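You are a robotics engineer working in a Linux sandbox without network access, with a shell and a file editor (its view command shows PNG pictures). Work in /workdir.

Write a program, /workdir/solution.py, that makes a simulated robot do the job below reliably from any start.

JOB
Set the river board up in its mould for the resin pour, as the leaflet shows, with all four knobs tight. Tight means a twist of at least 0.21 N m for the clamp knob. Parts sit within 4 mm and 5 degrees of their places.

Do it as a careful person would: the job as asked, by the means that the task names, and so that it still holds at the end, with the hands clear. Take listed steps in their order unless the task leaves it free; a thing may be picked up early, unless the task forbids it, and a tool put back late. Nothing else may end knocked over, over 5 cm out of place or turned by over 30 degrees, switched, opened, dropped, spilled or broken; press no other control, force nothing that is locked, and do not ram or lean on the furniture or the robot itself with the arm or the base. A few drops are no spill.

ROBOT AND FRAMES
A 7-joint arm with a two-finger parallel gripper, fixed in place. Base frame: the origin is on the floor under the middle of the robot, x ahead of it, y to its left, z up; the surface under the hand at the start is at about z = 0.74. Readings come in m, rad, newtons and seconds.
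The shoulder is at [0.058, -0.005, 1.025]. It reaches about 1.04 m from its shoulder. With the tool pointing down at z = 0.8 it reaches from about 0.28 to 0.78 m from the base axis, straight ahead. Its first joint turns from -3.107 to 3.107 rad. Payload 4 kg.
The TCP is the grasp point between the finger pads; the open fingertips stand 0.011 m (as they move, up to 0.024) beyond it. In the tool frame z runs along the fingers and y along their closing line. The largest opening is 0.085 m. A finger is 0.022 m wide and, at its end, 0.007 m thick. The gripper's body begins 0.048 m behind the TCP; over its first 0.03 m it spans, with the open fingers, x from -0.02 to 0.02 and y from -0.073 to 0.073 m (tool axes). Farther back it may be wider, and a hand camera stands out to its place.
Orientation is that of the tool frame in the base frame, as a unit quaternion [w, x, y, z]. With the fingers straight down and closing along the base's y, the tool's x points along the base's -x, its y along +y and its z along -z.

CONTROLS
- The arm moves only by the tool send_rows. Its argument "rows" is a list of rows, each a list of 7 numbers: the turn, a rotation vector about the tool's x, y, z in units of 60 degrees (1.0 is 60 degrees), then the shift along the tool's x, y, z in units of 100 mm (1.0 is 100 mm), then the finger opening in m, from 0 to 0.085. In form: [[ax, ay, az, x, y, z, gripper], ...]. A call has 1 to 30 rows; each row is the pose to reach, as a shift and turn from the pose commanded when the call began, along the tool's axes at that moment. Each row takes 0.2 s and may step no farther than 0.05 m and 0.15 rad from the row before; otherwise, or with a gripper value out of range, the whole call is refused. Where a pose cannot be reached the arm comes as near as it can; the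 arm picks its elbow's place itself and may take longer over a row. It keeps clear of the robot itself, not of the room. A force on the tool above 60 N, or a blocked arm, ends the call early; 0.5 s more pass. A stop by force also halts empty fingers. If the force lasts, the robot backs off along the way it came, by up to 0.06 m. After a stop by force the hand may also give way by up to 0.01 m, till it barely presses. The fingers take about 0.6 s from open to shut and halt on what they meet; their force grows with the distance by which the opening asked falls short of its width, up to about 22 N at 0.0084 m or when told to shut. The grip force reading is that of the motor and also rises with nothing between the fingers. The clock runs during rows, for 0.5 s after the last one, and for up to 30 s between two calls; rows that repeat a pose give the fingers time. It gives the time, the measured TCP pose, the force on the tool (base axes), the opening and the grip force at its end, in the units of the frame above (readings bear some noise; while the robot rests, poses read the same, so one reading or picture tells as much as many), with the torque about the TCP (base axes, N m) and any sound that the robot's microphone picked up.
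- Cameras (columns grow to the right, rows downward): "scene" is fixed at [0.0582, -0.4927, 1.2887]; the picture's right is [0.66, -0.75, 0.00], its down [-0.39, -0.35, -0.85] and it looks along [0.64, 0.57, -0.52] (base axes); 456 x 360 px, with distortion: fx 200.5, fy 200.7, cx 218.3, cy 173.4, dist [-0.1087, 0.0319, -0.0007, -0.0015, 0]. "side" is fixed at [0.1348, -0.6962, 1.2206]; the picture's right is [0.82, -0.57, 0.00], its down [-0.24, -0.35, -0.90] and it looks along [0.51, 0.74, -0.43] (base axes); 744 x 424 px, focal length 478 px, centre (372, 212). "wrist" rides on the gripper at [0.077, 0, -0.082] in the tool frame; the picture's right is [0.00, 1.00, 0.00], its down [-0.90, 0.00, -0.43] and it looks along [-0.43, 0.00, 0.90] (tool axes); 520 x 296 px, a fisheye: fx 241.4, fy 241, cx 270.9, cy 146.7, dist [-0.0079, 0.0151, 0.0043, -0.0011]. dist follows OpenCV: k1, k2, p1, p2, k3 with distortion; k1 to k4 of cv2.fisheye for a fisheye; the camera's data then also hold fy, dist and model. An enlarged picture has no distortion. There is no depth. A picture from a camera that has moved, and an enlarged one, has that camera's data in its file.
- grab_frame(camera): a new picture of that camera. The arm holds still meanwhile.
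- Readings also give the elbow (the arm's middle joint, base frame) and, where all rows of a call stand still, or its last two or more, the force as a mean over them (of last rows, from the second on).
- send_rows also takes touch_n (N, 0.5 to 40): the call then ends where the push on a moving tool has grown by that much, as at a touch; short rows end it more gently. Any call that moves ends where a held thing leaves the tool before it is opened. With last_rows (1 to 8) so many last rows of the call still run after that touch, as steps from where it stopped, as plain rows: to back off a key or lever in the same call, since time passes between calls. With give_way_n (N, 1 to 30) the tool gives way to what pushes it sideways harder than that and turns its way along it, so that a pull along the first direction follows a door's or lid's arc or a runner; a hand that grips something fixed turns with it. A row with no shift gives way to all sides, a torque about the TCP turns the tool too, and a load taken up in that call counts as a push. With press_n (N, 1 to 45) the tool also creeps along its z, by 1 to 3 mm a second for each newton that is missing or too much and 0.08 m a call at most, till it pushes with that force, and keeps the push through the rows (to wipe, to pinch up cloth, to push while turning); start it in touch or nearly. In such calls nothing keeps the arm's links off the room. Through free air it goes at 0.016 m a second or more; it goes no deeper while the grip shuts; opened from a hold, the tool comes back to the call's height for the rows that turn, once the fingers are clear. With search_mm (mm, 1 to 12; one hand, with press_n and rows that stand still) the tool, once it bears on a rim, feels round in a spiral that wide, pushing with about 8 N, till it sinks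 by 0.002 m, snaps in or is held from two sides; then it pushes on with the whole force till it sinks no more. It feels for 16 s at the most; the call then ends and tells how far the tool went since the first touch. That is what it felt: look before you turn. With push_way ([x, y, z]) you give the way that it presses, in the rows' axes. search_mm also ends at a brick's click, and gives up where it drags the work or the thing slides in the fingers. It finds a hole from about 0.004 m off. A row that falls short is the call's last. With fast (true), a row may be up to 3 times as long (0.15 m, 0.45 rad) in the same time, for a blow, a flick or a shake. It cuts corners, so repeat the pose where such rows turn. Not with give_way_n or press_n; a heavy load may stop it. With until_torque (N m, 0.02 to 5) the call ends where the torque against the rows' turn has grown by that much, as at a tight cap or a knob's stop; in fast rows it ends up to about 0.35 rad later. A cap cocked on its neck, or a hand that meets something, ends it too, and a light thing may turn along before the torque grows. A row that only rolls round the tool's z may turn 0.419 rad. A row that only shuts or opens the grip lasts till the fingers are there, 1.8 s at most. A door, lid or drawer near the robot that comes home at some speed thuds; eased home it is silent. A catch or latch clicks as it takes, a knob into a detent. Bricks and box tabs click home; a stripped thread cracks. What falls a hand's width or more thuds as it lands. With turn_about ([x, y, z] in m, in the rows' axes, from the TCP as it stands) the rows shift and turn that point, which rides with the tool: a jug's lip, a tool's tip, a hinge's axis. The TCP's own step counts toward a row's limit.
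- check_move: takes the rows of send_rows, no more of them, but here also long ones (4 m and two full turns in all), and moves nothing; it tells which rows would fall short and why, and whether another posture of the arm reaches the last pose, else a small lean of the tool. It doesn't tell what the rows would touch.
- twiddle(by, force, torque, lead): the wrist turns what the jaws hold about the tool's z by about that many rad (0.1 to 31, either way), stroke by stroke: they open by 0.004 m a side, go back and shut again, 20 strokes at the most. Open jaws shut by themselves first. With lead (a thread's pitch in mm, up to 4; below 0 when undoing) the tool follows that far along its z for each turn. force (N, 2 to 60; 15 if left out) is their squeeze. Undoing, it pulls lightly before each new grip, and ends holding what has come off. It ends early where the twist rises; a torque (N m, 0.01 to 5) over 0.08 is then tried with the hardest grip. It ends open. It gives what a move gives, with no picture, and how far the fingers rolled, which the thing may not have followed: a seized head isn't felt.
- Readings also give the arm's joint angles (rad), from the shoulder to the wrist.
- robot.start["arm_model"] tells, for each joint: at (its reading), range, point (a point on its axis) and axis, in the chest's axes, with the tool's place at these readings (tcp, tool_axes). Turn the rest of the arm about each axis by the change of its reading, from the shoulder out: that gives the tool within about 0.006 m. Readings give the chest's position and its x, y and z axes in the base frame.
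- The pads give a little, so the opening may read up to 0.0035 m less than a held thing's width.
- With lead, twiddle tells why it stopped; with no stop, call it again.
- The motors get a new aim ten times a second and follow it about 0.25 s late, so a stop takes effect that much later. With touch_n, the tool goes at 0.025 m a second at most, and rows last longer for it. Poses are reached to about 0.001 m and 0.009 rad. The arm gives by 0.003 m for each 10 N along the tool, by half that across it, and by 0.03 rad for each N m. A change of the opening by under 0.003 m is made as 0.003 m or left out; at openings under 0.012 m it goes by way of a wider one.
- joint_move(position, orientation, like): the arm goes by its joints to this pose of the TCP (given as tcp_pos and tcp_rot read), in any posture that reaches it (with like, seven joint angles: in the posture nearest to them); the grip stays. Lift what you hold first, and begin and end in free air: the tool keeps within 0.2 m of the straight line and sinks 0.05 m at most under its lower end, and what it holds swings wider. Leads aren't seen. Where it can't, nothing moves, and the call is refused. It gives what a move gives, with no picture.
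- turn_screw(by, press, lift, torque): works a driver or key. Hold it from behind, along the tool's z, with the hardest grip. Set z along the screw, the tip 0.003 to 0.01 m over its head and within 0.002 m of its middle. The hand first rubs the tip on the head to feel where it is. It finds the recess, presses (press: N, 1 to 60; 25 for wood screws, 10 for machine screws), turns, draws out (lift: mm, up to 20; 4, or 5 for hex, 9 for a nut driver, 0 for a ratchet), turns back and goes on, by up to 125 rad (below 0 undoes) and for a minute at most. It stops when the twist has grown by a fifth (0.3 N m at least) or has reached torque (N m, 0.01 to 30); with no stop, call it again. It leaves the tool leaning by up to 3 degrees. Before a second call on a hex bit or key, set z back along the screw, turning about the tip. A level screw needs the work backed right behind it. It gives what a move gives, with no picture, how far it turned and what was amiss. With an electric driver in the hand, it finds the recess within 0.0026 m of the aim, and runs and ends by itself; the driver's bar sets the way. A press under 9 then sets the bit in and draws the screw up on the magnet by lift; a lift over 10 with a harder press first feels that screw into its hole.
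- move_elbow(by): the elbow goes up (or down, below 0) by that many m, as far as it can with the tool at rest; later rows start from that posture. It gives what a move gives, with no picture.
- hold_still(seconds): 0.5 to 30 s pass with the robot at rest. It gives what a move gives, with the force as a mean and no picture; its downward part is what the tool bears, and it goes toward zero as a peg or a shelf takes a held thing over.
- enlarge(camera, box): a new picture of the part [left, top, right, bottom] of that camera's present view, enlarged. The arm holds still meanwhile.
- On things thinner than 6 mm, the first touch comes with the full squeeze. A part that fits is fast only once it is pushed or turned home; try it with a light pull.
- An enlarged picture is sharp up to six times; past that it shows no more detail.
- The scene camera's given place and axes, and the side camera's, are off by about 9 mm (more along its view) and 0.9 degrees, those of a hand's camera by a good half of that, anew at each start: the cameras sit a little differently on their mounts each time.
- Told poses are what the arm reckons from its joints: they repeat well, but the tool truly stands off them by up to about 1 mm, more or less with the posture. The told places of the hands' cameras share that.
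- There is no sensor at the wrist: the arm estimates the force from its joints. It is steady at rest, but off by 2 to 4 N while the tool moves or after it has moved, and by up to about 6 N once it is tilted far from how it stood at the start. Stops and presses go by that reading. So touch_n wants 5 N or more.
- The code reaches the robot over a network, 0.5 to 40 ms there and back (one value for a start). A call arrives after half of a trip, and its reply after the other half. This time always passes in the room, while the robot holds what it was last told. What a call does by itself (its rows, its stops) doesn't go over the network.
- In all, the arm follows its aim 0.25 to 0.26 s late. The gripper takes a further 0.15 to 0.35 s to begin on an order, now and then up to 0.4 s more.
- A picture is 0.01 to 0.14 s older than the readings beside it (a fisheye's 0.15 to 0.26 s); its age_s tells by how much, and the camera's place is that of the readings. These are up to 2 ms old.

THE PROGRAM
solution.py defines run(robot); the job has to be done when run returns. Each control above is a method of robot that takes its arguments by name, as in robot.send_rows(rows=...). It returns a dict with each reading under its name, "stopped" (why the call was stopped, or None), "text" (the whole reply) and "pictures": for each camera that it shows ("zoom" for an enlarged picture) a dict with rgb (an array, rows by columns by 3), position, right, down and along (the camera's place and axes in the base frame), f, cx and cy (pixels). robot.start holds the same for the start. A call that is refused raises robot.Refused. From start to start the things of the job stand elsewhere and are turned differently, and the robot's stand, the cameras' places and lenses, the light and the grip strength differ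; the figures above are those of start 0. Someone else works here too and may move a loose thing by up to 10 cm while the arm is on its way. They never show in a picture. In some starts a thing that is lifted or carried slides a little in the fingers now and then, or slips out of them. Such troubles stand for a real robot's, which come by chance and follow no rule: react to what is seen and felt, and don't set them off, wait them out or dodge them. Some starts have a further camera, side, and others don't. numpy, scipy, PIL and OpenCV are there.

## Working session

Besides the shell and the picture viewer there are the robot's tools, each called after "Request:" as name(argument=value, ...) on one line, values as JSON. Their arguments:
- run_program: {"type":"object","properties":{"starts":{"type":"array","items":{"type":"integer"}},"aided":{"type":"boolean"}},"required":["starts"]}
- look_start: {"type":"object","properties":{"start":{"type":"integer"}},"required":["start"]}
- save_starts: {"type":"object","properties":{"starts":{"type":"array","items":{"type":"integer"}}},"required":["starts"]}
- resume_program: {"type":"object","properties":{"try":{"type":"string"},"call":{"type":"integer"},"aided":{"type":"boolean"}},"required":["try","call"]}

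Start 0 reads:
clock: 0.0
tcp_pos: [0.4448, -0.3114, 1.0542]
tcp_rot: [0.0, 0.0, 1.0, 0.002]
contact_force: [0.0, 0.0, 0.0]
torque: [0.0, 0.0, 0.0]
width: 0.0853
finger_force: 0.0
joint angles: [-0.431, 0.464, 0.424, 1.257, -0.188, 1.461, -2.306]
elbow: [0.231, -0.0851, 1.4001]
chest position: [0.0, -0.0, 1.0247]
chest axes: [[1.0, 0.0004, 0.0], [-0.0004, 1.0, 0.0], [0.0, 0.0, 1.0]]
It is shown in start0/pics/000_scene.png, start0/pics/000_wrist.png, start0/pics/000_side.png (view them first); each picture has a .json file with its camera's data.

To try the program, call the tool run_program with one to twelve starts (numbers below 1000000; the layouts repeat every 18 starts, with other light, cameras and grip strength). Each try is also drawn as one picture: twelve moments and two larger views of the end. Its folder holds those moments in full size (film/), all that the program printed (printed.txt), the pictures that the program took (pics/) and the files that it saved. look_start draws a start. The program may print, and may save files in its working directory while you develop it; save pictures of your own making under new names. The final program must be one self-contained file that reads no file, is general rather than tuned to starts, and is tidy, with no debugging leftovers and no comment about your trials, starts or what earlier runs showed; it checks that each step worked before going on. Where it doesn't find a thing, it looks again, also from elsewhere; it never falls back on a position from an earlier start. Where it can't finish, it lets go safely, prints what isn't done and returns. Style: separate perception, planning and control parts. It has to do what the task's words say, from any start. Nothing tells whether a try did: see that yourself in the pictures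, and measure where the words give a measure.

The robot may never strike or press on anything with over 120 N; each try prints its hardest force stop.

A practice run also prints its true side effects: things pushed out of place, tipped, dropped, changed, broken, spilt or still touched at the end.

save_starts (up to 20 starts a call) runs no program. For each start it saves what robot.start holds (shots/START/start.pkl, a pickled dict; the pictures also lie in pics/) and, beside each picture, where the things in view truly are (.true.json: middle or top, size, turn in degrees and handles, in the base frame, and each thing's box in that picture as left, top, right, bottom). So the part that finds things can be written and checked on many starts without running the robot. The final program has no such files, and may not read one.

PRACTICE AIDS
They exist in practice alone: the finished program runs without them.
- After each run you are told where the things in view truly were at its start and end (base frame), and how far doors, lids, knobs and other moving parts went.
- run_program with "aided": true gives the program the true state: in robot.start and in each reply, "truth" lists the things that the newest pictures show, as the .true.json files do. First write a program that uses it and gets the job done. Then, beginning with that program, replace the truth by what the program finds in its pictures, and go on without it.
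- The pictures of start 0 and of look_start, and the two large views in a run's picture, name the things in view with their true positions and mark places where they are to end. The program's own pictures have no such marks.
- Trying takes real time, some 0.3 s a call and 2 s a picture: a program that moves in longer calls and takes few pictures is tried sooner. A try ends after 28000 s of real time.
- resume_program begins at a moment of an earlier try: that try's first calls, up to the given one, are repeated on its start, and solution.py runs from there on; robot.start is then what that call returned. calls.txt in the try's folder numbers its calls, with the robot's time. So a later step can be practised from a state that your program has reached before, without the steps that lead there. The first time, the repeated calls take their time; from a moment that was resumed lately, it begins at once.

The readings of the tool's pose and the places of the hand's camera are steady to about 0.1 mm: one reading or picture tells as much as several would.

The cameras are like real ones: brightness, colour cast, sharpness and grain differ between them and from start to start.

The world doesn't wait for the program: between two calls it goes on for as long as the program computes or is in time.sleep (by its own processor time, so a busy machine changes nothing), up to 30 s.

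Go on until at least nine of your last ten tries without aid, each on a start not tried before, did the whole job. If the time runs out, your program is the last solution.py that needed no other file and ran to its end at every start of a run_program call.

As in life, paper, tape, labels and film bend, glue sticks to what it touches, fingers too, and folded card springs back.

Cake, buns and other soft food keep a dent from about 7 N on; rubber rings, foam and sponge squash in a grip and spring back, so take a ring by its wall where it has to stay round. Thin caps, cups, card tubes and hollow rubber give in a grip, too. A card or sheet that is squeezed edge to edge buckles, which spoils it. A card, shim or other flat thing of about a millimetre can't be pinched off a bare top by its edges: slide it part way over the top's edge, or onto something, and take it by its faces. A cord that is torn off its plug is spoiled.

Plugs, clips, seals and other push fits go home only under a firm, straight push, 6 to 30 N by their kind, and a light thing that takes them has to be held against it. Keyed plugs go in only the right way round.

```bash
cd /workdir; ls -laR . | head -50; cat start0/pics/*.json; nproc; free -g; python3 -V
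```

```text
.:
total 16
drwxr-xr-x  4 agent agent 4096 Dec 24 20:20 .
drwxr-xr-x 22 root  root  4096 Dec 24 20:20 ..
drwxr-xr-x  2 agent agent 4096 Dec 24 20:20 pics
drwxr-xr-x  3 agent agent 4096 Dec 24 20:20 start0

./pics:
total 8
drwxr-xr-x 2 agent agent 4096 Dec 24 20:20 .
drwxr-xr-x 4 agent agent 4096 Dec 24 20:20 ..

./start0:
total 12
drwxr-xr-x 3 agent agent 4096 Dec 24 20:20 .
drwxr-xr-x 4 agent agent 4096 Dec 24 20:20 ..
drwxr-xr-x 2 agent agent 4096 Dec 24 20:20 pics

./start0/pics:
total 988
drwxr-xr-x 2 agent agent   4096 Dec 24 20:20 .
drwxr-xr-x 3 agent agent   4096 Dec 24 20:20 ..
-rw-r--r-- 1 agent agent    278 Jan  1  1970 000_scene.json
-rw-r--r-- 1 agent agent 267224 Jan  1  1970 000_scene.png
-rw-r--r-- 1 agent agent    198 Jan  1  1970 000_side.json
-rw-r--r-- 1 agent agent 490201 Jan  1  1970 000_side.png
-rw-r--r-- 1 agent agent    274 Jan  1  1970 000_wrist.json
-rw-r--r-- 1 agent agent 227965 Jan  1  1970 000_wrist.png
{"position": [0.0582, -0.4927, 1.2887], "right": [0.6626, -0.749, 0.0], "down": [-0.3904, -0.3454, -0.8534], "along": [0.6392, 0.5655, -0.5212], "f": 200.5, "cx": 218.3, "cy": 173.4, "fy": 200.7, "dist": [-0.1087, 0.0319, -0.0007, -0.0015, 0], "model": "radial", "age_s": 0.091}{"position": [0.1348, -0.6962, 1.2206], "right": [0.823, -0.5681, 0.0], "down": [-0.2448, -0.3546, -0.9024], "along": [0.5126, 0.7427, -0.4309], "f": 477.7, "cx": 372.0, "cy": 212.0, "age_s": 0.099}{"position": [0.3682, -0.3119, 1.1355], "right": [-0.0005, 1.0, 0.0023], "down": [0.9027, -0.0005, 0.4302], "along": [0.4302, 0.0023, -0.9027], "f": 241.4, "cx": 270.9, "cy": 146.7, "fy": 241.0, "dist": [-0.0079, 0.0151, 0.0043, -0.0011], "model": "fisheye", "age_s": 0.189}2
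               total        used        free      shared  buff/cache   available
Mem:               3           0           3           0           0           3
Swap:              0           0           0
Python 3.13.15
```

View /workdir/start0/pics/000_scene.png

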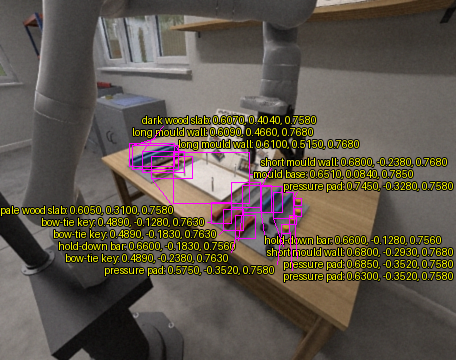

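View /workdir/start0/pics/000_wrist.png

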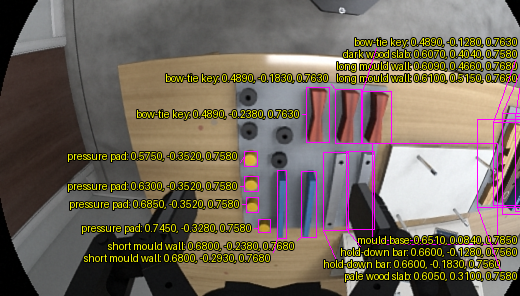

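View /workdir/start0/pics/000_side.png

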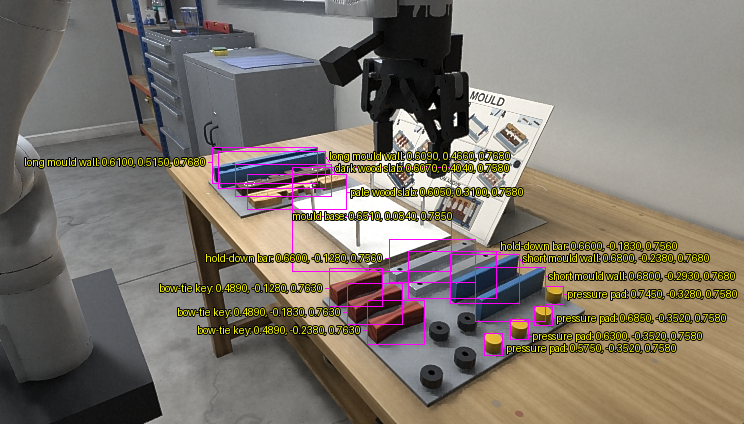

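Request:
save_starts(starts=[0,1,2,3,4,5,6,7,8,9,10,11,12,13,14,15,16,17])

```text
shots/0: start.pkl, pics/000_scene.true.json, pics/000_wrist.true.json, pics/000_side.true.json
shots/1: start.pkl, pics/000_scene.true.json, pics/000_wrist.true.json, pics/000_side.true.json
shots/2: start.pkl, pics/000_scene.true.json, pics/000_wrist.true.json, pics/000_side.true.json
shots/3: start.pkl, pics/000_scene.true.json, pics/000_wrist.true.json, pics/000_side.true.json
shots/4: start.pkl, pics/000_scene.true.json, pics/000_wrist.true.json, pics/000_side.true.json
shots/5: start.pkl, pics/000_scene.true.json, pics/000_wrist.true.json, pics/000_side.true.json
shots/6: start.pkl, pics/000_scene.true.json, pics/000_wrist.true.json, pics/000_side.true.json
shots/7: start.pkl, pics/000_scene.true.json, pics/000_wrist.true.json, pics/000_side.true.json
shots/8: start.pkl, pics/000_scene.true.json, pics/000_wrist.true.json, pics/000_side.true.json
shots/9: start.pkl, pics/000_scene.true.json, pics/000_wrist.true.json, pics/000_side.true.json
shots/10: start.pkl, pics/000_scene.true.json, pics/000_wrist.true.json, pics/000_side.true.json
shots/11: start.pkl, pics/000_scene.true.json, pics/000_wrist.true.json, pics/000_side.true.json
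shots/12: start.pkl, pics/000_scene.true.json, pics/000_wrist.true.json, pics/000_side.true.json
shots/13: start.pkl, pics/000_scene.true.json, pics/000_wrist.true.json, pics/000_side.true.json
shots/14: start.pkl, pics/000_scene.true.json, pics/000_wrist.true.json, pics/000_side.true.json
shots/15: start.pkl, pics/000_scene.true.json, pics/000_wrist.true.json, pics/000_side.true.json
shots/16: start.pkl, pics/000_scene.true.json, pics/000_wrist.true.json, pics/000_side.true.json
shots/17: start.pkl, pics/000_scene.true.json, pics/000_wrist.true.json, pics/000_side.true.json
```

```bash
cd /workdir; ls -R shots/0; for f in shots/0/pics/*.true.json; do echo $f; cat $f; echo; done; python3 -c "
import pickle
d=pickle.load(open('shots/0/start.pkl','rb'))
for k,v in d.items():
    if k!='pictures': print(k, v)
for k,v in d['pictures'].items():
    print(k, {a:(b if a!='rgb' else b.shape) for a,b in v.items()})
"; pip list 2>/dev/null
```

```text
shots/0:
pics
start.pkl

shots/0/pics:
000_scene.json
000_scene.png
000_scene.true.json
000_side.json
000_side.png
000_side.true.json
000_wrist.json
000_wrist.png
000_wrist.true.json
shots/0/pics/000_scene.true.json
{"time_s": 0.0, "things": [{"name": "mould base", "centre": [0.651, 0.084, 0.785], "size": [0.33, 0.2, 0.091], "yaw": -91.0, "tilt": 0, "foot_top_z": [0.74, 0.831], "box": [173, 152, 249, 203]}, {"name": "long mould wall", "centre": [0.61, 0.515, 0.768], "size": [0.3, 0.018, 0.04], "yaw": -1.0, "tilt": 0, "foot_top_z": [0.748, 0.788], "box": [129, 143, 174, 166]}, {"name": "short mould wall", "centre": [0.68, -0.238, 0.768], "size": [0.012, 0.149, 0.04], "yaw": -90.0, "tilt": 0, "foot_top_z": [0.748, 0.788], "box": [261, 186, 282, 212]}, {"name": "hold-down bar", "centre": [0.66, -0.128, 0.756], "size": [0.022, 0.192, 0.016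], "yaw": -90.0, "tilt": 0, "foot_top_z": [0.748, 0.764], "box": [231, 182, 260, 207]}, {"name": "long mould wall", "centre": [0.609, 0.466, 0.768], "size": [0.3, 0.018, 0.04], "yaw": -1.0, "tilt": 0, "foot_top_z": [0.748, 0.788], "box": [132, 145, 178, 169]}, {"name": "short mould wall", "centre": [0.68, -0.293, 0.768], "size": [0.012, 0.149, 0.04], "yaw": -90.0, "tilt": 0, "foot_top_z": [0.748, 0.788], "box": [273, 192, 293, 218]}, {"name": "hold-down bar", "centre": [0.66, -0.183, 0.756], "size": [0.022, 0.192, 0.016], "yaw": -90.0, "tilt": 0, "foot_top_z": [0.748, 0.764], "box": [242, 185, 271, 212]}, {"name": "dark wood slab", "centre": [0.607, 0.404, 0.758], "size": [0.248, 0.054, 0.02], "yaw": -1.0, "tilt": 0, "foot_top_z": [0.748, 0.768], "box": [142, 151, 184, 172]}, {"name": "pale wood slab", "centre": [0.605, 0.31, 0.758], "size": [0.248, 0.055, 0.02], "yaw": -1.0, "tilt": 0, "foot_top_z": [0.748, 0.768], "box": [151, 156, 192, 178]}, {"name": "bow-tie key", "centre": [0.489, -0.128, 0.763], "size": [0.025, 0.088, 0.03], "yaw": -90.0, "tilt": 0, "foot_top_z": [0.748, 0.778], "box": [211, 202, 231, 223]}, {"name": "bow-tie key", "centre": [0.489, -0.183, 0.763], "size": [0.025, 0.088, 0.03], "yaw": -90.0, "tilt": 0, "foot_top_z": [0.748, 0.778], "box": [223, 209, 243, 230]}, {"name": "bow-tie key", "centre": [0.489, -0.238, 0.763], "size": [0.025, 0.088, 0.03], "yaw": -90.0, "tilt": 0, "foot_top_z": [0.748, 0.778], "box": [235, 215, 255, 238]}, {"name": "pressure pad", "centre": [0.745, -0.328, 0.758], "size": [0.024, 0.024, 0.02], "yaw": 8.0, "tilt": 0, "foot_top_z": [0.748, 0.768], "box": [294, 198, 301, 205]}, {"name": "pressure pad", "centre": [0.685, -0.352, 0.758], "size": [0.024, 0.024, 0.02], "yaw": -90.0, "tilt": 0, "foot_top_z": [0.748, 0.768], "box":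 [294, 208, 301, 216]}, {"name": "pressure pad", "centre": [0.63, -0.352, 0.758], "size": [0.024, 0.024, 0.02], "yaw": -90.0, "tilt": 0, "foot_top_z": [0.748, 0.768], "box": [289, 215, 296, 224]}, {"name": "pressure pad", "centre": [0.575, -0.352, 0.758], "size": [0.024, 0.024, 0.02], "yaw": -90.0, "tilt": 0, "foot_top_z": [0.748, 0.768], "box": [281, 224, 289, 233]}]}
shots/0/pics/000_side.true.json
{"time_s": 0.0, "things": [{"name": "mould base", "centre": [0.651, 0.084, 0.785], "size": [0.33, 0.2, 0.091], "yaw": -91.0, "tilt": 0, "foot_top_z": [0.74, 0.831], "box": [292, 167, 451, 271]}, {"name": "long mould wall", "centre": [0.61, 0.515, 0.768], "size": [0.3, 0.018, 0.04], "yaw": -1.0, "tilt": 0, "foot_top_z": [0.748, 0.788], "box": [212, 147, 317, 183]}, {"name": "short mould wall", "centre": [0.68, -0.238, 0.768], "size": [0.012, 0.149, 0.04], "yaw": -90.0, "tilt": 0, "foot_top_z": [0.748, 0.788], "box": [450, 254, 519, 303]}, {"name": "hold-down bar", "centre": [0.66, -0.128, 0.756], "size": [0.022, 0.192, 0.016], "yaw": -90.0, "tilt": 0, "foot_top_z": [0.748, 0.764], "box": [389, 239, 475, 282]}, {"name": "long mould wall", "centre": [0.609, 0.466, 0.768], "size": [0.3, 0.018, 0.04], "yaw": -1.0, "tilt": 0, "foot_top_z": [0.748, 0.788], "box": [218, 151, 325, 188]}, {"name": "short mould wall", "centre": [0.68, -0.293, 0.768], "size": [0.012, 0.149, 0.04], "yaw": -90.0, "tilt": 0, "foot_top_z": [0.748, 0.788], "box": [475, 267, 545, 321]}, {"name": "hold-down bar", "centre": [0.66, -0.183, 0.756], "size": [0.022, 0.192, 0.016], "yaw": -90.0, "tilt": 0, "foot_top_z": [0.748, 0.764], "box": [408, 251, 496, 298]}, {"name": "dark wood slab", "centre": [0.607, 0.404, 0.758], "size": [0.248, 0.054, 0.02], "yaw": -1.0, "tilt": 0, "foot_top_z": [0.748, 0.768], "box": [235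, 164, 331, 196]}, {"name": "pale wood slab", "centre": [0.605, 0.31, 0.758], "size": [0.248, 0.055, 0.02], "yaw": -1.0, "tilt": 0, "foot_top_z": [0.748, 0.768], "box": [247, 174, 346, 209]}, {"name": "bow-tie key", "centre": [0.489, -0.128, 0.763], "size": [0.025, 0.088, 0.03], "yaw": -90.0, "tilt": 0, "foot_top_z": [0.748, 0.778], "box": [329, 268, 382, 306]}, {"name": "bow-tie key", "centre": [0.489, -0.183, 0.763], "size": [0.025, 0.088, 0.03], "yaw": -90.0, "tilt": 0, "foot_top_z": [0.748, 0.778], "box": [347, 283, 402, 324]}, {"name": "bow-tie key", "centre": [0.489, -0.238, 0.763], "size": [0.025, 0.088, 0.03], "yaw": -90.0, "tilt": 0, "foot_top_z": [0.748, 0.778], "box": [367, 300, 424, 344]}, {"name": "pressure pad", "centre": [0.745, -0.328, 0.758], "size": [0.024, 0.024, 0.02], "yaw": 8.0, "tilt": 0, "foot_top_z": [0.748, 0.768], "box": [545, 286, 563, 304]}, {"name": "pressure pad", "centre": [0.685, -0.352, 0.758], "size": [0.024, 0.024, 0.02], "yaw": -90.0, "tilt": 0, "foot_top_z": [0.748, 0.768], "box": [534, 306, 552, 325]}, {"name": "pressure pad", "centre": [0.63, -0.352, 0.758], "size": [0.024, 0.024, 0.02], "yaw": -90.0, "tilt": 0, "foot_top_z": [0.748, 0.768], "box": [510, 319, 528, 339]}, {"name": "pressure pad", "centre": [0.575, -0.352, 0.758], "size": [0.024, 0.024, 0.02], "yaw": -90.0, "tilt": 0, "foot_top_z": [0.748, 0.768], "box": [484, 333, 502, 355]}]}
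shots/0/pics/000_wrist.true.json
{"time_s": 0.0, "things": [{"name": "mould base", "centre": [0.651, 0.084, 0.785], "size": [0.33, 0.2, 0.091], "yaw": -91.0, "tilt": 0, "foot_top_z": [0.74, 0.831], "box": [372, 143, 497, 244]}, {"name": "long mould wall", "centre": [0.61, 0.515, 0.768], "size": [0.3, 0.018, 0.04], "yaw": -1.0, "tilt": 0, "foot_top_z": [0.748, 0.788], "box": [515, 116, 550, 211]}, {"name": "short mould wall", "centre": [0.68, -0.238, 0.768], "size": [0.012, 0.149, 0.04], "yaw": -90.0, "tilt": 0, "foot_top_z": [0.748, 0.788], "box": [301, 171, 316, 237]}, {"name": "hold-down bar", "centre": [0.66, -0.128, 0.756], "size": [0.022, 0.192, 0.016], "yaw": -90.0, "tilt": 0, "foot_top_z": [0.748, 0.764], "box": [346, 151, 374, 229]}, {"name": "long mould wall", "centre": [0.609, 0.466, 0.768], "size": [0.3, 0.018, 0.04], "yaw": -1.0, "tilt": 0, "foot_top_z": [0.748, 0.788], "box": [502, 113, 550, 214]}, {"name": "short mould wall", "centre": [0.68, -0.293, 0.768], "size": [0.012, 0.149, 0.04], "yaw": -90.0, "tilt": 0, "foot_top_z": [0.748, 0.788], "box": [277, 170, 286, 238]}, {"name": "hold-down bar", "centre": [0.66, -0.183, 0.756], "size": [0.022, 0.192, 0.016], "yaw": -90.0, "tilt": 0, "foot_top_z": [0.748, 0.764], "box": [323, 152, 348, 230]}, {"name": "dark wood slab", "centre": [0.607, 0.404, 0.758], "size": [0.248, 0.054, 0.02], "yaw": -1.0, "tilt": 0, "foot_top_z": [0.748, 0.768], "box": [493, 122, 537, 205]}, {"name": "pale wood slab", "centre": [0.605, 0.31, 0.758], "size": [0.248, 0.055, 0.02], "yaw": -1.0, "tilt": 0, "foot_top_z": [0.748, 0.768], "box": [477, 119, 523, 207]}, {"name": "bow-tie key", "centre": [0.489, -0.128, 0.763], "size": [0.025, 0.088, 0.03], "yaw": -90.0, "tilt": 0, "foot_top_z": [0.748, 0.778], "box": [362, 91, 391, 143]}, {"name":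 "bow-tie key", "centre": [0.489, -0.183, 0.763], "size": [0.025, 0.088, 0.03], "yaw": -90.0, "tilt": 0, "foot_top_z": [0.748, 0.778], "box": [335, 89, 361, 143]}, {"name": "bow-tie key", "centre": [0.489, -0.238, 0.763], "size": [0.025, 0.088, 0.03], "yaw": -90.0, "tilt": 0, "foot_top_z": [0.748, 0.778], "box": [306, 87, 329, 142]}, {"name": "pressure pad", "centre": [0.745, -0.328, 0.758], "size": [0.024, 0.024, 0.02], "yaw": 8.0, "tilt": 0, "foot_top_z": [0.748, 0.768], "box": [258, 219, 270, 232]}, {"name": "pressure pad", "centre": [0.685, -0.352, 0.758], "size": [0.024, 0.024, 0.02], "yaw": -90.0, "tilt": 0, "foot_top_z": [0.748, 0.768], "box": [246, 197, 258, 212]}, {"name": "pressure pad", "centre": [0.63, -0.352, 0.758], "size": [0.024, 0.024, 0.02], "yaw": -90.0, "tilt": 0, "foot_top_z": [0.748, 0.768], "box": [244, 176, 258, 191]}, {"name": "pressure pad", "centre": [0.575, -0.352, 0.758], "size": [0.024, 0.024, 0.02], "yaw": -90.0, "tilt": 0, "foot_top_z": [0.748, 0.768], "box": [244, 151, 257, 166]}]}
stopped None
text clock: 0.0
tcp_pos: [0.4448, -0.3114, 1.0542]
tcp_rot: [0.0, 0.0, 1.0, 0.002]
contact_force: [0.0, 0.0, 0.0]
torque: [0.0, 0.0, 0.0]
width: 0.0853
finger_force: 0.0
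joint angles: [-0.431, 0.464, 0.424, 1.257, -0.188, 1.461, -2.306]
elbow: [0.231, -0.0851, 1.4001]
chest position: [0.0, -0.0, 1.0247]
chest axes: [[1.0, 0.0004, 0.0], [-0.0004, 1.0, 0.0], [0.0, 0.0, 1.0]]
clock 0.0
tcp_pos [0.4448, -0.3114, 1.0542]
tcp_rot [0.0, 0.0, 1.0, 0.002]
contact_force [0.0, 0.0, 0.0]
torque [0.0, 0.0, 0.0]
width 0.0853
finger_force 0.0
joint angles [-0.431, 0.464, 0.424, 1.257, -0.188, 1.461, -2.306]
elbow [0.231, -0.0851, 1.4001]
chest position [0.0, -0.0, 1.0247]
chest axes [[1.0, 0.0004, 0.0], [-0.0004, 1.0, 0.0], [0.0, 0.0, 1.0]]
arm_model {'at': [-0.4311, 0.46356, 0.42412, 1.25681, -0.18762, 1.46154, -2.30558], 'range': [[-3.05433, 3.05433], [-2.19911, 2.19911], [-3.05433, 3.05433], [0.03491, 2.53073], [-3.05433, 3.05433], [-2.04204, 2.04204], [-3.05433, 3.05433]], 'point': [[0.06, 0.0, -0.1284], [0.0578, -0.0049, 0.0], [0.1406, -0.05, 0.1882], [0.2306, -0.085, 0.3752], [0.374, -0.2344, 0.3508], [0.4447, -0.3124, 0.339], [0.4448, -0.3118, 0.1716]], 'axis': [[0.0, 0.0, 1.0], [0.4179, 0.9085, 0.0], [-0.4063, 0.1869, -0.8944], [0.7153, 0.6742, -0.184], [-0.6663, 0.7373, 0.1113], [0.742, 0.6704, 0.0014], [0.0005, -0.0026, 1.0]], 'slides': [False, False, False, False, False, False, False], 'tcp': [0.4447, -0.3114, 0.0295], 'tool_axes': [[-1.0, 0.0001, 0.0005], [0.0001, 1.0, 0.0026], [-0.0005, 0.0026, -1.0]]}
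scene {'position': array([ 0.0582, -0.4927,  1.2887]), 'right': array([ 0.6626, -0.749 ,  0.    ]), 'down': array([-0.3904, -0.3454, -0.8534]), 'along': array([ 0.6392,  0.5655, -0.5212]), 'f': 200.5, 'cx': 218.3, 'cy': 173.4, 'fy': 200.7, 'dist': array([-0.1087,  0.0319, -0.0007, -0.0015,  0.    ]), 'model': 'radial', 'age_s': 0.091, 'rgb': (360, 456, 3)}
wrist {'position': array([ 0.3682, -0.3119,  1.1355]), 'right': array([-5.0e-04,  1.0e+00,  2.3e-03]), 'down': array([ 9.027e-01, -5.000e-04,  4.302e-01]), 'along': array([ 0.4302,  0.0023, -0.9027]), 'f': 241.4, 'cx': 270.9, 'cy': 146.7, 'fy': 241.0, 'dist': array([-0.0079,  0.0151,  0.0043, -0.0011]), 'model': 'fisheye', 'age_s': 0.189, 'rgb': (296, 520, 3)}
side {'position': array([ 0.1348, -0.6962,  1.2206]), 'right': array([ 0.823 , -0.5681,  0.    ]), 'down': array([-0.2448, -0.3546, -0.9024]), 'along': array([ 0.5126,  0.7427, -0.4309]), 'f': 477.7, 'cx': 372.0, 'cy': 212.0, 'age_s': 0.099, 'rgb': (424, 744, 3)}
```

```bash
cd /workdir; python3 -c "
import pickle, json, glob
for s in range(18):
    d=pickle.load(open(f'shots/{s}/start.pkl','rb'))
    print('==',s, d['tcp_pos'], d['tcp_rot'], d['joint angles'], d['chest position'], d['chest axes'][0], list(d['pictures']), d['pictures']['scene']['position'])
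    seen=set()
    for f in sorted(glob.glob(f'shots/{s}/pics/*.true.json')):
        for t in json.load(open(f))['things']:
            k=(t['name'],tuple(t['centre']))
            if k in seen: continue
            seen.add(k)
            if s<6 or t['name'] in ('mould base',): print('   ',t['name'],t['centre'],t['size'],t['yaw'],t['tilt'], {a:b for a,b in t.items() if a not in ('name','centre','size','yaw','tilt','box')})
"; python3 -c "import cv2, scipy, numpy, PIL; print(cv2.__version__, scipy.__version__, numpy.__version__, PIL.__version__)"; python3 -c "import matplotlib"; python3 -c "import mujoco"
```

```text
== 0 [0.4448, -0.3114, 1.0542] [0.0, 0.0, 1.0, 0.002] [-0.431, 0.464, 0.424, 1.257, -0.188, 1.461, -2.306] [0.0, -0.0, 1.0247] [1.0, 0.0004, 0.0] ['scene', 'wrist', 'side'] [ 0.0582 -0.4927  1.2887]
    mould base [0.651, 0.084, 0.785] [0.33, 0.2, 0.091] -91.0 0 {'foot_top_z': [0.74, 0.831]}
    long mould wall [0.61, 0.515, 0.768] [0.3, 0.018, 0.04] -1.0 0 {'foot_top_z': [0.748, 0.788]}
    short mould wall [0.68, -0.238, 0.768] [0.012, 0.149, 0.04] -90.0 0 {'foot_top_z': [0.748, 0.788]}
    hold-down bar [0.66, -0.128, 0.756] [0.022, 0.192, 0.016] -90.0 0 {'foot_top_z': [0.748, 0.764]}
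    long mould wall [0.609, 0.466, 0.768] [0.3, 0.018, 0.04] -1.0 0 {'foot_top_z': [0.748, 0.788]}
    short mould wall [0.68, -0.293, 0.768] [0.012, 0.149, 0.04] -90.0 0 {'foot_top_z': [0.748, 0.788]}
    hold-down bar [0.66, -0.183, 0.756] [0.022, 0.192, 0.016] -90.0 0 {'foot_top_z': [0.748, 0.764]}
    dark wood slab [0.607, 0.404, 0.758] [0.248, 0.054, 0.02] -1.0 0 {'foot_top_z': [0.748, 0.768]}
    pale wood slab [0.605, 0.31, 0.758] [0.248, 0.055, 0.02] -1.0 0 {'foot_top_z': [0.748, 0.768]}
    bow-tie key [0.489, -0.128, 0.763] [0.025, 0.088, 0.03] -90.0 0 {'foot_top_z': [0.748, 0.778]}
    bow-tie key [0.489, -0.183, 0.763] [0.025, 0.088, 0.03] -90.0 0 {'foot_top_z': [0.748, 0.778]}
    bow-tie key [0.489, -0.238, 0.763] [0.025, 0.088, 0.03] -90.0 0 {'foot_top_z': [0.748, 0.778]}
    pressure pad [0.745, -0.328, 0.758] [0.024, 0.024, 0.02] 8.0 0 {'foot_top_z': [0.748, 0.768]}
    pressure pad [0.685, -0.352, 0.758] [0.024, 0.024, 0.02] -90.0 0 {'foot_top_z': [0.748, 0.768]}
    pressure pad [0.63, -0.352, 0.758] [0.024, 0.024, 0.02] -90.0 0 {'foot_top_z': [0.748, 0.768]}
    pressure pad [0.575, -0.352, 0.758] [0.024, 0.024, 0.02] -90.0 0 {'foot_top_z': [0.748, 0.768]}
== 1 [0.4462, 0.1286, 1.1002] [0.0, 0.0, 1.0, 0.001] [-0.365, 0.372, -1.009, 1.401, 0.311, 1.536, 2.519] [0.0001, -0.0001, 1.0248] [1.0, 0.0004, 0.0] ['scene', 'wrist', 'side'] [ 0.2274 -0.6423  1.2885]
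    mould base [0.63, 0.03, 0.785] [0.33, 0.2, 0.091] -90.0 0 {'foot_top_z': [0.74, 0.831]}
    long mould wall [0.574, 0.458, 0.768] [0.3, 0.018, 0.04] 2.0 0 {'foot_top_z': [0.748, 0.788]}
    short mould wall [0.681, -0.287, 0.768] [0.012, 0.149, 0.04] -90.0 0 {'foot_top_z': [0.748, 0.788]}
    hold-down bar [0.661, -0.177, 0.756] [0.022, 0.192, 0.016] -90.0 0 {'foot_top_z': [0.748, 0.764]}
    long mould wall [0.575, 0.409, 0.768] [0.3, 0.018, 0.04] 2.0 0 {'foot_top_z': [0.748, 0.788]}
    short mould wall [0.681, -0.342, 0.768] [0.012, 0.149, 0.04] -90.0 0 {'foot_top_z': [0.748, 0.788]}
    hold-down bar [0.661, -0.232, 0.756] [0.022, 0.192, 0.016] -90.0 0 {'foot_top_z': [0.748, 0.764]}
    dark wood slab [0.577, 0.348, 0.758] [0.248, 0.054, 0.02] 2.0 0 {'foot_top_z': [0.748, 0.768]}
    pale wood slab [0.579, 0.253, 0.758] [0.248, 0.055, 0.02] 2.0 0 {'foot_top_z': [0.748, 0.768]}
    bow-tie key [0.425, -0.128, 0.752] [0.025, 0.088, 0.03] 120.0 90 {'foot_top_z': [0.74, 0.765]}
    bow-tie key [0.49, -0.233, 0.763] [0.025, 0.088, 0.03] -90.0 0 {'foot_top_z': [0.748, 0.778]}
    bow-tie key [0.49, -0.288, 0.763] [0.025, 0.088, 0.03] -90.0 0 {'foot_top_z': [0.748, 0.778]}
    pressure pad [0.741, -0.401, 0.758] [0.024, 0.024, 0.02] -90.0 0 {'foot_top_z': [0.748, 0.768]}
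    pressure pad [0.702, -0.449, 0.752] [0.024, 0.024, 0.02] -176.0 91 {'foot_top_z': [0.736, 0.768]}
    pressure pad [0.631, -0.401, 0.758] [0.024, 0.024, 0.02] -90.0 0 {'foot_top_z': [0.748, 0.768]}
    pressure pad [0.569, -0.38, 0.758] [0.024, 0.024, 0.02] -59.0 0 {'foot_top_z': [0.748, 0.768]}
== 2 [0.4595, 0.0197, 1.0476] [0.0, 0.0, 1.0, 0.0] [-0.796, 0.792, -1.689, 1.566, 0.791, 1.658, 2.286] [-0.0, 0.0001, 1.0249] [1.0, 0.0004, 0.0] ['scene', 'wrist', 'side'] [ 0.4048 -0.6414  1.2873]
    mould base [0.53, 0.13, 0.785] [0.33, 0.2, 0.091] -90.0 0 {'foot_top_z': [0.74, 0.831]}
    long mould wall [0.478, 0.56, 0.768] [0.3, 0.018, 0.04] 2.0 0 {'foot_top_z': [0.748, 0.788]}
    short mould wall [0.764, -0.185, 0.76] [0.012, 0.149, 0.04] -12.0 0 {'foot_top_z': [0.74, 0.78]}
    hold-down bar [0.56, -0.078, 0.756] [0.022, 0.192, 0.016] -90.0 0 {'foot_top_z': [0.748, 0.764]}
    long mould wall [0.48, 0.511, 0.768] [0.3, 0.018, 0.04] 2.0 0 {'foot_top_z': [0.748, 0.788]}
    short mould wall [0.58, -0.243, 0.768] [0.012, 0.149, 0.04] -90.0 0 {'foot_top_z': [0.748, 0.788]}
    hold-down bar [0.56, -0.133, 0.756] [0.022, 0.192, 0.016] -90.0 0 {'foot_top_z': [0.748, 0.764]}
    dark wood slab [0.482, 0.449, 0.758] [0.248, 0.054, 0.02] 2.0 0 {'foot_top_z': [0.748, 0.768]}
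    pale wood slab [0.486, 0.355, 0.758] [0.248, 0.055, 0.02] 2.0 0 {'foot_top_z': [0.748, 0.768]}
    bow-tie key [0.389, -0.078, 0.763] [0.025, 0.088, 0.03] -90.0 0 {'foot_top_z': [0.748, 0.778]}
    bow-tie key [0.389, -0.133, 0.763] [0.025, 0.088, 0.03] -90.0 0 {'foot_top_z': [0.748, 0.778]}
    bow-tie key [0.389, -0.188, 0.763] [0.025, 0.088, 0.03] -90.0 0 {'foot_top_z': [0.748, 0.778]}
    pressure pad [0.652, -0.336, 0.754] [0.024, 0.024, 0.02] 168.0 25 {'foot_top_z': [0.738, 0.769]}
    pressure pad [0.598, -0.321, 0.758] [0.024, 0.024, 0.02] -46.0 0 {'foot_top_z': [0.748, 0.768]}
    pressure pad [0.53, -0.302, 0.758] [0.024, 0.024, 0.02] -90.0 0 {'foot_top_z': [0.748, 0.768]}
    pressure pad [0.475, -0.302, 0.758] [0.024, 0.024, 0.02] -90.0 0 {'foot_top_z': [0.748, 0.768]}
== 3 [0.2776, 0.3172, 1.0733] [0.001, 0.0, 1.0, 0.001] [0.932, 0.18, -0.042, 1.571, 0.007, 1.391, 2.168] [0.0, -0.0, 1.0248] [1.0, 0.0004, 0.0] ['scene', 'wrist', 'side'] [ 0.2258 -0.4918  1.287 ]
    mould base [0.564, 0.131, 0.785] [0.33, 0.2, 0.091] -88.0 0 {'foot_top_z': [0.74, 0.831]}
    long mould wall [0.5, 0.562, 0.768] [0.3, 0.018, 0.04] 0.0 0 {'foot_top_z': [0.748, 0.788]}
    short mould wall [0.58, -0.188, 0.768] [0.012, 0.149, 0.04] -90.0 0 {'foot_top_z': [0.748, 0.788]}
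    hold-down bar [0.56, -0.078, 0.756] [0.022, 0.192, 0.016] -90.0 0 {'foot_top_z': [0.748, 0.764]}
    long mould wall [0.5, 0.513, 0.768] [0.3, 0.018, 0.04] 0.0 0 {'foot_top_z': [0.748, 0.788]}
    short mould wall [0.58, -0.243, 0.768] [0.012, 0.149, 0.04] -90.0 0 {'foot_top_z': [0.748, 0.788]}
    hold-down bar [0.56, -0.133, 0.756] [0.022, 0.192, 0.016] -90.0 0 {'foot_top_z': [0.748, 0.764]}
    dark wood slab [0.5, 0.452, 0.758] [0.248, 0.054, 0.02] 0.0 0 {'foot_top_z': [0.748, 0.768]}
    pale wood slab [0.5, 0.357, 0.758] [0.248, 0.055, 0.02] 0.0 0 {'foot_top_z': [0.748, 0.768]}
    bow-tie key [0.388, 0.013, 0.755] [0.025, 0.088, 0.03] 111.0 0 {'foot_top_z': [0.74, 0.77]}
    bow-tie key [0.389, -0.133, 0.763] [0.025, 0.088, 0.03] -90.0 0 {'foot_top_z': [0.748, 0.778]}
    bow-tie key [0.338, -0.179, 0.763] [0.025, 0.088, 0.03] 89.0 0 {'foot_top_z': [0.748, 0.778]}
    pressure pad [0.675, -0.294, 0.754] [0.024, 0.024, 0.02] 30.0 29 {'foot_top_z': [0.737, 0.77]}
    pressure pad [0.585, -0.302, 0.758] [0.024, 0.024, 0.02] -90.0 0 {'foot_top_z': [0.748, 0.768]}
    pressure pad [0.502, -0.348, 0.752] [0.024, 0.024, 0.02] -2.0 91 {'foot_top_z': [0.736, 0.768]}
    pressure pad [0.624, -0.306, 0.758] [0.024, 0.024, 0.02] -74.0 0 {'foot_top_z': [0.748, 0.768]}
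== 4 [0.5071, -0.0187, 1.0257] [0.0, 0.0, 1.0, 0.0] [-0.778, 0.864, -1.595, 1.464, 0.869, 1.658, 2.412] [0.0001, -0.0001, 1.0249] [1.0, 0.0004, 0.0] ['scene', 'wrist', 'side'] [0.2248 0.4953 1.4445]
    mould base [0.53, 0.18, 0.785] [0.33, 0.2, 0.091] -90.0 0 {'foot_top_z': [0.74, 0.831]}
    long mould wall [0.513, 0.611, 0.768] [0.3, 0.018, 0.04] -2.0 0 {'foot_top_z': [0.748, 0.788]}
    short mould wall [0.58, -0.138, 0.768] [0.012, 0.149, 0.04] -90.0 0 {'foot_top_z': [0.748, 0.788]}
    hold-down bar [0.56, -0.028, 0.756] [0.022, 0.192, 0.016] -90.0 0 {'foot_top_z': [0.748, 0.764]}
    long mould wall [0.511, 0.562, 0.768] [0.3, 0.018, 0.04] -2.0 0 {'foot_top_z': [0.748, 0.788]}
    short mould wall [0.58, -0.193, 0.768] [0.012, 0.149, 0.04] -90.0 0 {'foot_top_z': [0.748, 0.788]}
    hold-down bar [0.56, -0.083, 0.756] [0.022, 0.192, 0.016] -90.0 0 {'foot_top_z': [0.748, 0.764]}
    dark wood slab [0.509, 0.501, 0.758] [0.248, 0.054, 0.02] -2.0 0 {'foot_top_z': [0.748, 0.768]}
    pale wood slab [0.506, 0.406, 0.758] [0.248, 0.055, 0.02] -2.0 0 {'foot_top_z': [0.748, 0.768]}
    bow-tie key [0.384, 0.023, 0.76] [0.025, 0.088, 0.03] 3.0 7 {'foot_top_z': [0.74, 0.78]}
    bow-tie key [0.389, -0.083, 0.763] [0.025, 0.088, 0.03] -90.0 0 {'foot_top_z': [0.748, 0.778]}
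    bow-tie key [0.389, -0.138, 0.763] [0.025, 0.088, 0.03] -90.0 0 {'foot_top_z': [0.748, 0.778]}
    pressure pad [0.643, -0.231, 0.758] [0.024, 0.024, 0.02] 46.0 0 {'foot_top_z': [0.748, 0.768]}
    pressure pad [0.585, -0.252, 0.758] [0.024, 0.024, 0.02] -90.0 0 {'foot_top_z': [0.748, 0.768]}
    pressure pad [0.53, -0.252, 0.758] [0.024, 0.024, 0.02] -90.0 0 {'foot_top_z': [0.748, 0.768]}
    pressure pad [0.475, -0.252, 0.758] [0.024, 0.024, 0.02] -90.0 0 {'foot_top_z': [0.748, 0.768]}
== 5 [0.3452, 0.2644, 1.0133] [0.001, 0.002, 1.0, 0.002] [0.639, 0.23, -0.131, 1.705, 0.03, 1.203, 2.363] [-0.0, 0.0, 1.0249] [1.0, 0.0, 0.0] ['scene', 'wrist', 'side'] [ 0.2225 -0.6404  1.2874]
    mould base [0.548, 0.131, 0.785] [0.33, 0.2, 0.091] -91.0 0 {'foot_top_z': [0.74, 0.831]}
    long mould wall [0.478, 0.565, 0.768] [0.3, 0.018, 0.04] 3.0 0 {'foot_top_z': [0.748, 0.788]}
    short mould wall [0.703, -0.182, 0.765] [0.012, 0.149, 0.04] -89.0 4 {'foot_top_z': [0.74, 0.791]}
    hold-down bar [0.559, -0.073, 0.756] [0.022, 0.192, 0.016] -90.0 0 {'foot_top_z': [0.748, 0.764]}
    long mould wall [0.481, 0.516, 0.768] [0.3, 0.018, 0.04] 3.0 0 {'foot_top_z': [0.748, 0.788]}
    short mould wall [0.554, -0.231, 0.768] [0.012, 0.149, 0.04] -99.0 0 {'foot_top_z': [0.748, 0.788]}
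    hold-down bar [0.559, -0.128, 0.756] [0.022, 0.192, 0.016] -90.0 0 {'foot_top_z': [0.748, 0.764]}
    dark wood slab [0.484, 0.454, 0.758] [0.248, 0.054, 0.02] 3.0 0 {'foot_top_z': [0.748, 0.768]}
    pale wood slab [0.49, 0.36, 0.758] [0.248, 0.055, 0.02] 3.0 0 {'foot_top_z': [0.748, 0.768]}
    bow-tie key [0.388, -0.073, 0.763] [0.025, 0.088, 0.03] -90.0 0 {'foot_top_z': [0.748, 0.778]}
    bow-tie key [0.388, -0.128, 0.763] [0.025, 0.088, 0.03] -90.0 0 {'foot_top_z': [0.748, 0.778]}
    bow-tie key [0.388, -0.183, 0.763] [0.025, 0.088, 0.03] -90.0 0 {'foot_top_z': [0.748, 0.778]}
    pressure pad [0.648, -0.331, 0.754] [0.024, 0.024, 0.02] 109.0 26 {'foot_top_z': [0.738, 0.769]}
    pressure pad [0.609, -0.281, 0.758] [0.024, 0.024, 0.02] 10.0 0 {'foot_top_z': [0.748, 0.768]}
    pressure pad [0.518, -0.287, 0.758] [0.024, 0.024, 0.02] -8.0 0 {'foot_top_z': [0.748, 0.768]}
    pressure pad [0.474, -0.297, 0.758] [0.024, 0.024, 0.02] -90.0 0 {'foot_top_z': [0.748, 0.768]}
== 6 [0.4516, 0.0861, 1.0553] [0.0, 0.0, 1.0, 0.0] [-0.553, 0.429, -1.136, 1.543, 0.393, 1.419, 2.534] [0.0, -0.0001, 1.0248] [1.0, 0.0004, 0.0] ['scene', 'wrist', 'side'] [ 0.4016 -0.64    1.2876]
    mould base [0.48, 0.08, 0.785] [0.33, 0.2, 0.091] -90.0 0 {'foot_top_z': [0.74, 0.831]}
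== 7 [0.472, -0.0099, 1.0772] [0.002, 0.0, 1.0, 0.0] [0.89, 0.595, 1.597, 1.51, -0.599, 1.634, -2.473] [0.0001, -0.0001, 1.0249] [1.0, 0.0, 0.0] ['scene', 'wrist', 'side'] [ 0.3993 -0.4913  1.2856]
    mould base [0.492, 0.084, 0.785] [0.33, 0.2, 0.091] -91.0 0 {'foot_top_z': [0.74, 0.831]}
== 8 [0.4158, 0.1963, 1.1118] [0.001, -0.001, 1.0, 0.0] [0.117, 0.26, -0.52, 1.382, 0.129, 1.532, 2.513] [-0.0, 0.0, 1.025] [1.0, 0.0004, 0.0] ['scene', 'wrist', 'side'] [ 0.228  -0.4956  1.4464]
    mould base [0.58, 0.18, 0.785] [0.33, 0.2, 0.091] -90.0 0 {'foot_top_z': [0.74, 0.831]}
== 9 [0.4526, 0.0786, 1.0787] [0.0, -0.001, 1.0, 0.0] [-0.576, 0.417, -1.154, 1.484, 0.38, 1.487, 2.567] [-0.0, -0.0001, 1.0249] [1.0, 0.0004, 0.0] ['scene', 'wrist', 'side'] [0.0574 0.4986 1.4451]
    mould base [0.613, 0.232, 0.785] [0.33, 0.2, 0.091] -88.0 0 {'foot_top_z': [0.74, 0.831]}
== 10 [0.2921, 0.3557, 1.0274] [0.001, -0.001, 1.0, 0.001] [0.958, 0.298, -0.044, 1.564, 0.014, 1.279, 2.14] [0.0001, 0.0, 1.0248] [1.0, 0.0, 0.0] ['scene', 'wrist', 'side'] [ 0.0548 -0.6415  1.2867]
    mould base [0.43, 0.08, 0.785] [0.33, 0.2, 0.091] -90.0 0 {'foot_top_z': [0.74, 0.831]}
== 11 [0.3664, 0.2071, 1.1003] [0.0, 0.0, 1.0, 0.0] [0.232, 0.161, -0.429, 1.524, 0.066, 1.471, 2.478] [-0.0, -0.0002, 1.0245] [1.0, 0.0, 0.0] ['scene', 'wrist', 'side'] [ 0.4023 -0.4924  1.4449]
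    mould base [0.48, 0.13, 0.785] [0.33, 0.2, 0.091] -90.0 0 {'foot_top_z': [0.74, 0.831]}
== 12 [0.3434, 0.306, 1.1099] [0.001, -0.001, 1.0, 0.001] [0.911, 0.243, 0.122, 1.372, -0.03, 1.525, 2.351] [-0.0001, -0.0, 1.0247] [1.0, 0.0004, 0.0] ['scene', 'wrist', 'side'] [ 0.0589 -0.6445  1.448 ]
    mould base [0.497, 0.081, 0.785] [0.33, 0.2, 0.091] -92.0 0 {'foot_top_z': [0.74, 0.831]}
== 13 [0.4567, 0.0506, 1.0467] [0.0, -0.001, 1.0, 0.0] [-0.635, 0.426, -1.114, 1.569, 0.386, 1.389, 2.628] [-0.0001, 0.0001, 1.0247] [1.0, 0.0004, 0.0] ['scene', 'wrist', 'side'] [0.2239 0.4966 1.4437]
    mould base [0.438, 0.23, 0.785] [0.33, 0.2, 0.091] -89.0 0 {'foot_top_z': [0.74, 0.831]}
== 14 [0.3189, 0.2761, 1.0322] [0.001, -0.001, 1.0, 0.001] [0.799, 0.188, -0.017, 1.695, 0.003, 1.257, 2.327] [0.0, -0.0, 1.0249] [1.0, 0.0004, 0.0] ['scene', 'wrist', 'side'] [ 0.2251 -0.4921  1.2818]
    mould base [0.501, 0.086, 0.785] [0.33, 0.2, 0.091] 0.0 0 {'foot_top_z': [0.74, 0.831]}
== 15 [0.3504, 0.3091, 1.019] [0.0, 0.0, 1.0, 0.0] [0.808, 0.302, -0.007, 1.587, 0.002, 1.253, 2.327] [-0.0001, 0.0001, 1.0249] [1.0, 0.0004, 0.0] ['scene', 'wrist', 'side'] [ 0.2205 -0.491   1.2864]
    mould base [0.532, 0.077, 0.785] [0.33, 0.2, 0.091] -91.0 0 {'foot_top_z': [0.74, 0.831]}
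== 16 [0.3027, 0.3182, 1.1097] [0.0, -0.001, 1.0, 0.0] [0.915, 0.206, -0.002, 1.419, 0.002, 1.517, 2.225] [0.0002, -0.0, 1.0249] [1.0, 0.0004, 0.0] ['scene', 'wrist', 'side'] [ 0.2279 -0.4925  1.4482]
    mould base [0.58, 0.23, 0.785] [0.33, 0.2, 0.091] -90.0 0 {'foot_top_z': [0.74, 0.831]}
== 17 [0.4486, 0.1009, 1.1176] [0.001, -0.001, 1.0, 0.001] [-0.494, 0.389, -1.129, 1.368, 0.351, 1.597, 2.548] [-0.0001, 0.0001, 1.0248] [1.0, 0.0004, 0.0] ['scene', 'wrist', 'side'] [0.0578 0.4945 1.4463]
    mould base [0.53, 0.03, 0.785] [0.33, 0.2, 0.091] -90.0 0 {'foot_top_z': [0.74, 0.831]}
4.12.0 1.16.1 2.3.5 12.3.0Traceback (most recent call last):
  File "<string>", line 1, in <module>
    import matplotlib
ModuleNotFoundError: No module named 'matplotlib'
```

```bash
cd /workdir; mkdir -p tmp; python3 -c "
import pickle, cv2, numpy as np
ims=[]
for s in range(18):
    d=pickle.load(open(f'shots/{s}/start.pkl','rb'))
    ims.append(d['pictures']['side']['rgb'][:,:,::-1])
print([i.shape for i in ims])
for k in range(3):
    a=[cv2.resize(i,(744,424)) for i in ims[6*k:6*k+6]]
    cv2.imwrite(f'tmp/side{k}.png', np.vstack([np.hstack(a[2*j:2*j+2]) for j in range(3)]))
"
```

```text
[(424, 744, 3), (424, 744, 3), (424, 744, 3), (424, 744, 3), (424, 744, 3), (424, 744, 3), (424, 744, 3), (424, 744, 3), (424, 744, 3), (424, 744, 3), (424, 744, 3), (424, 744, 3), (424, 744, 3), (424, 744, 3), (424, 744, 3), (424, 744, 3), (424, 744, 3), (424, 744, 3)]
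```

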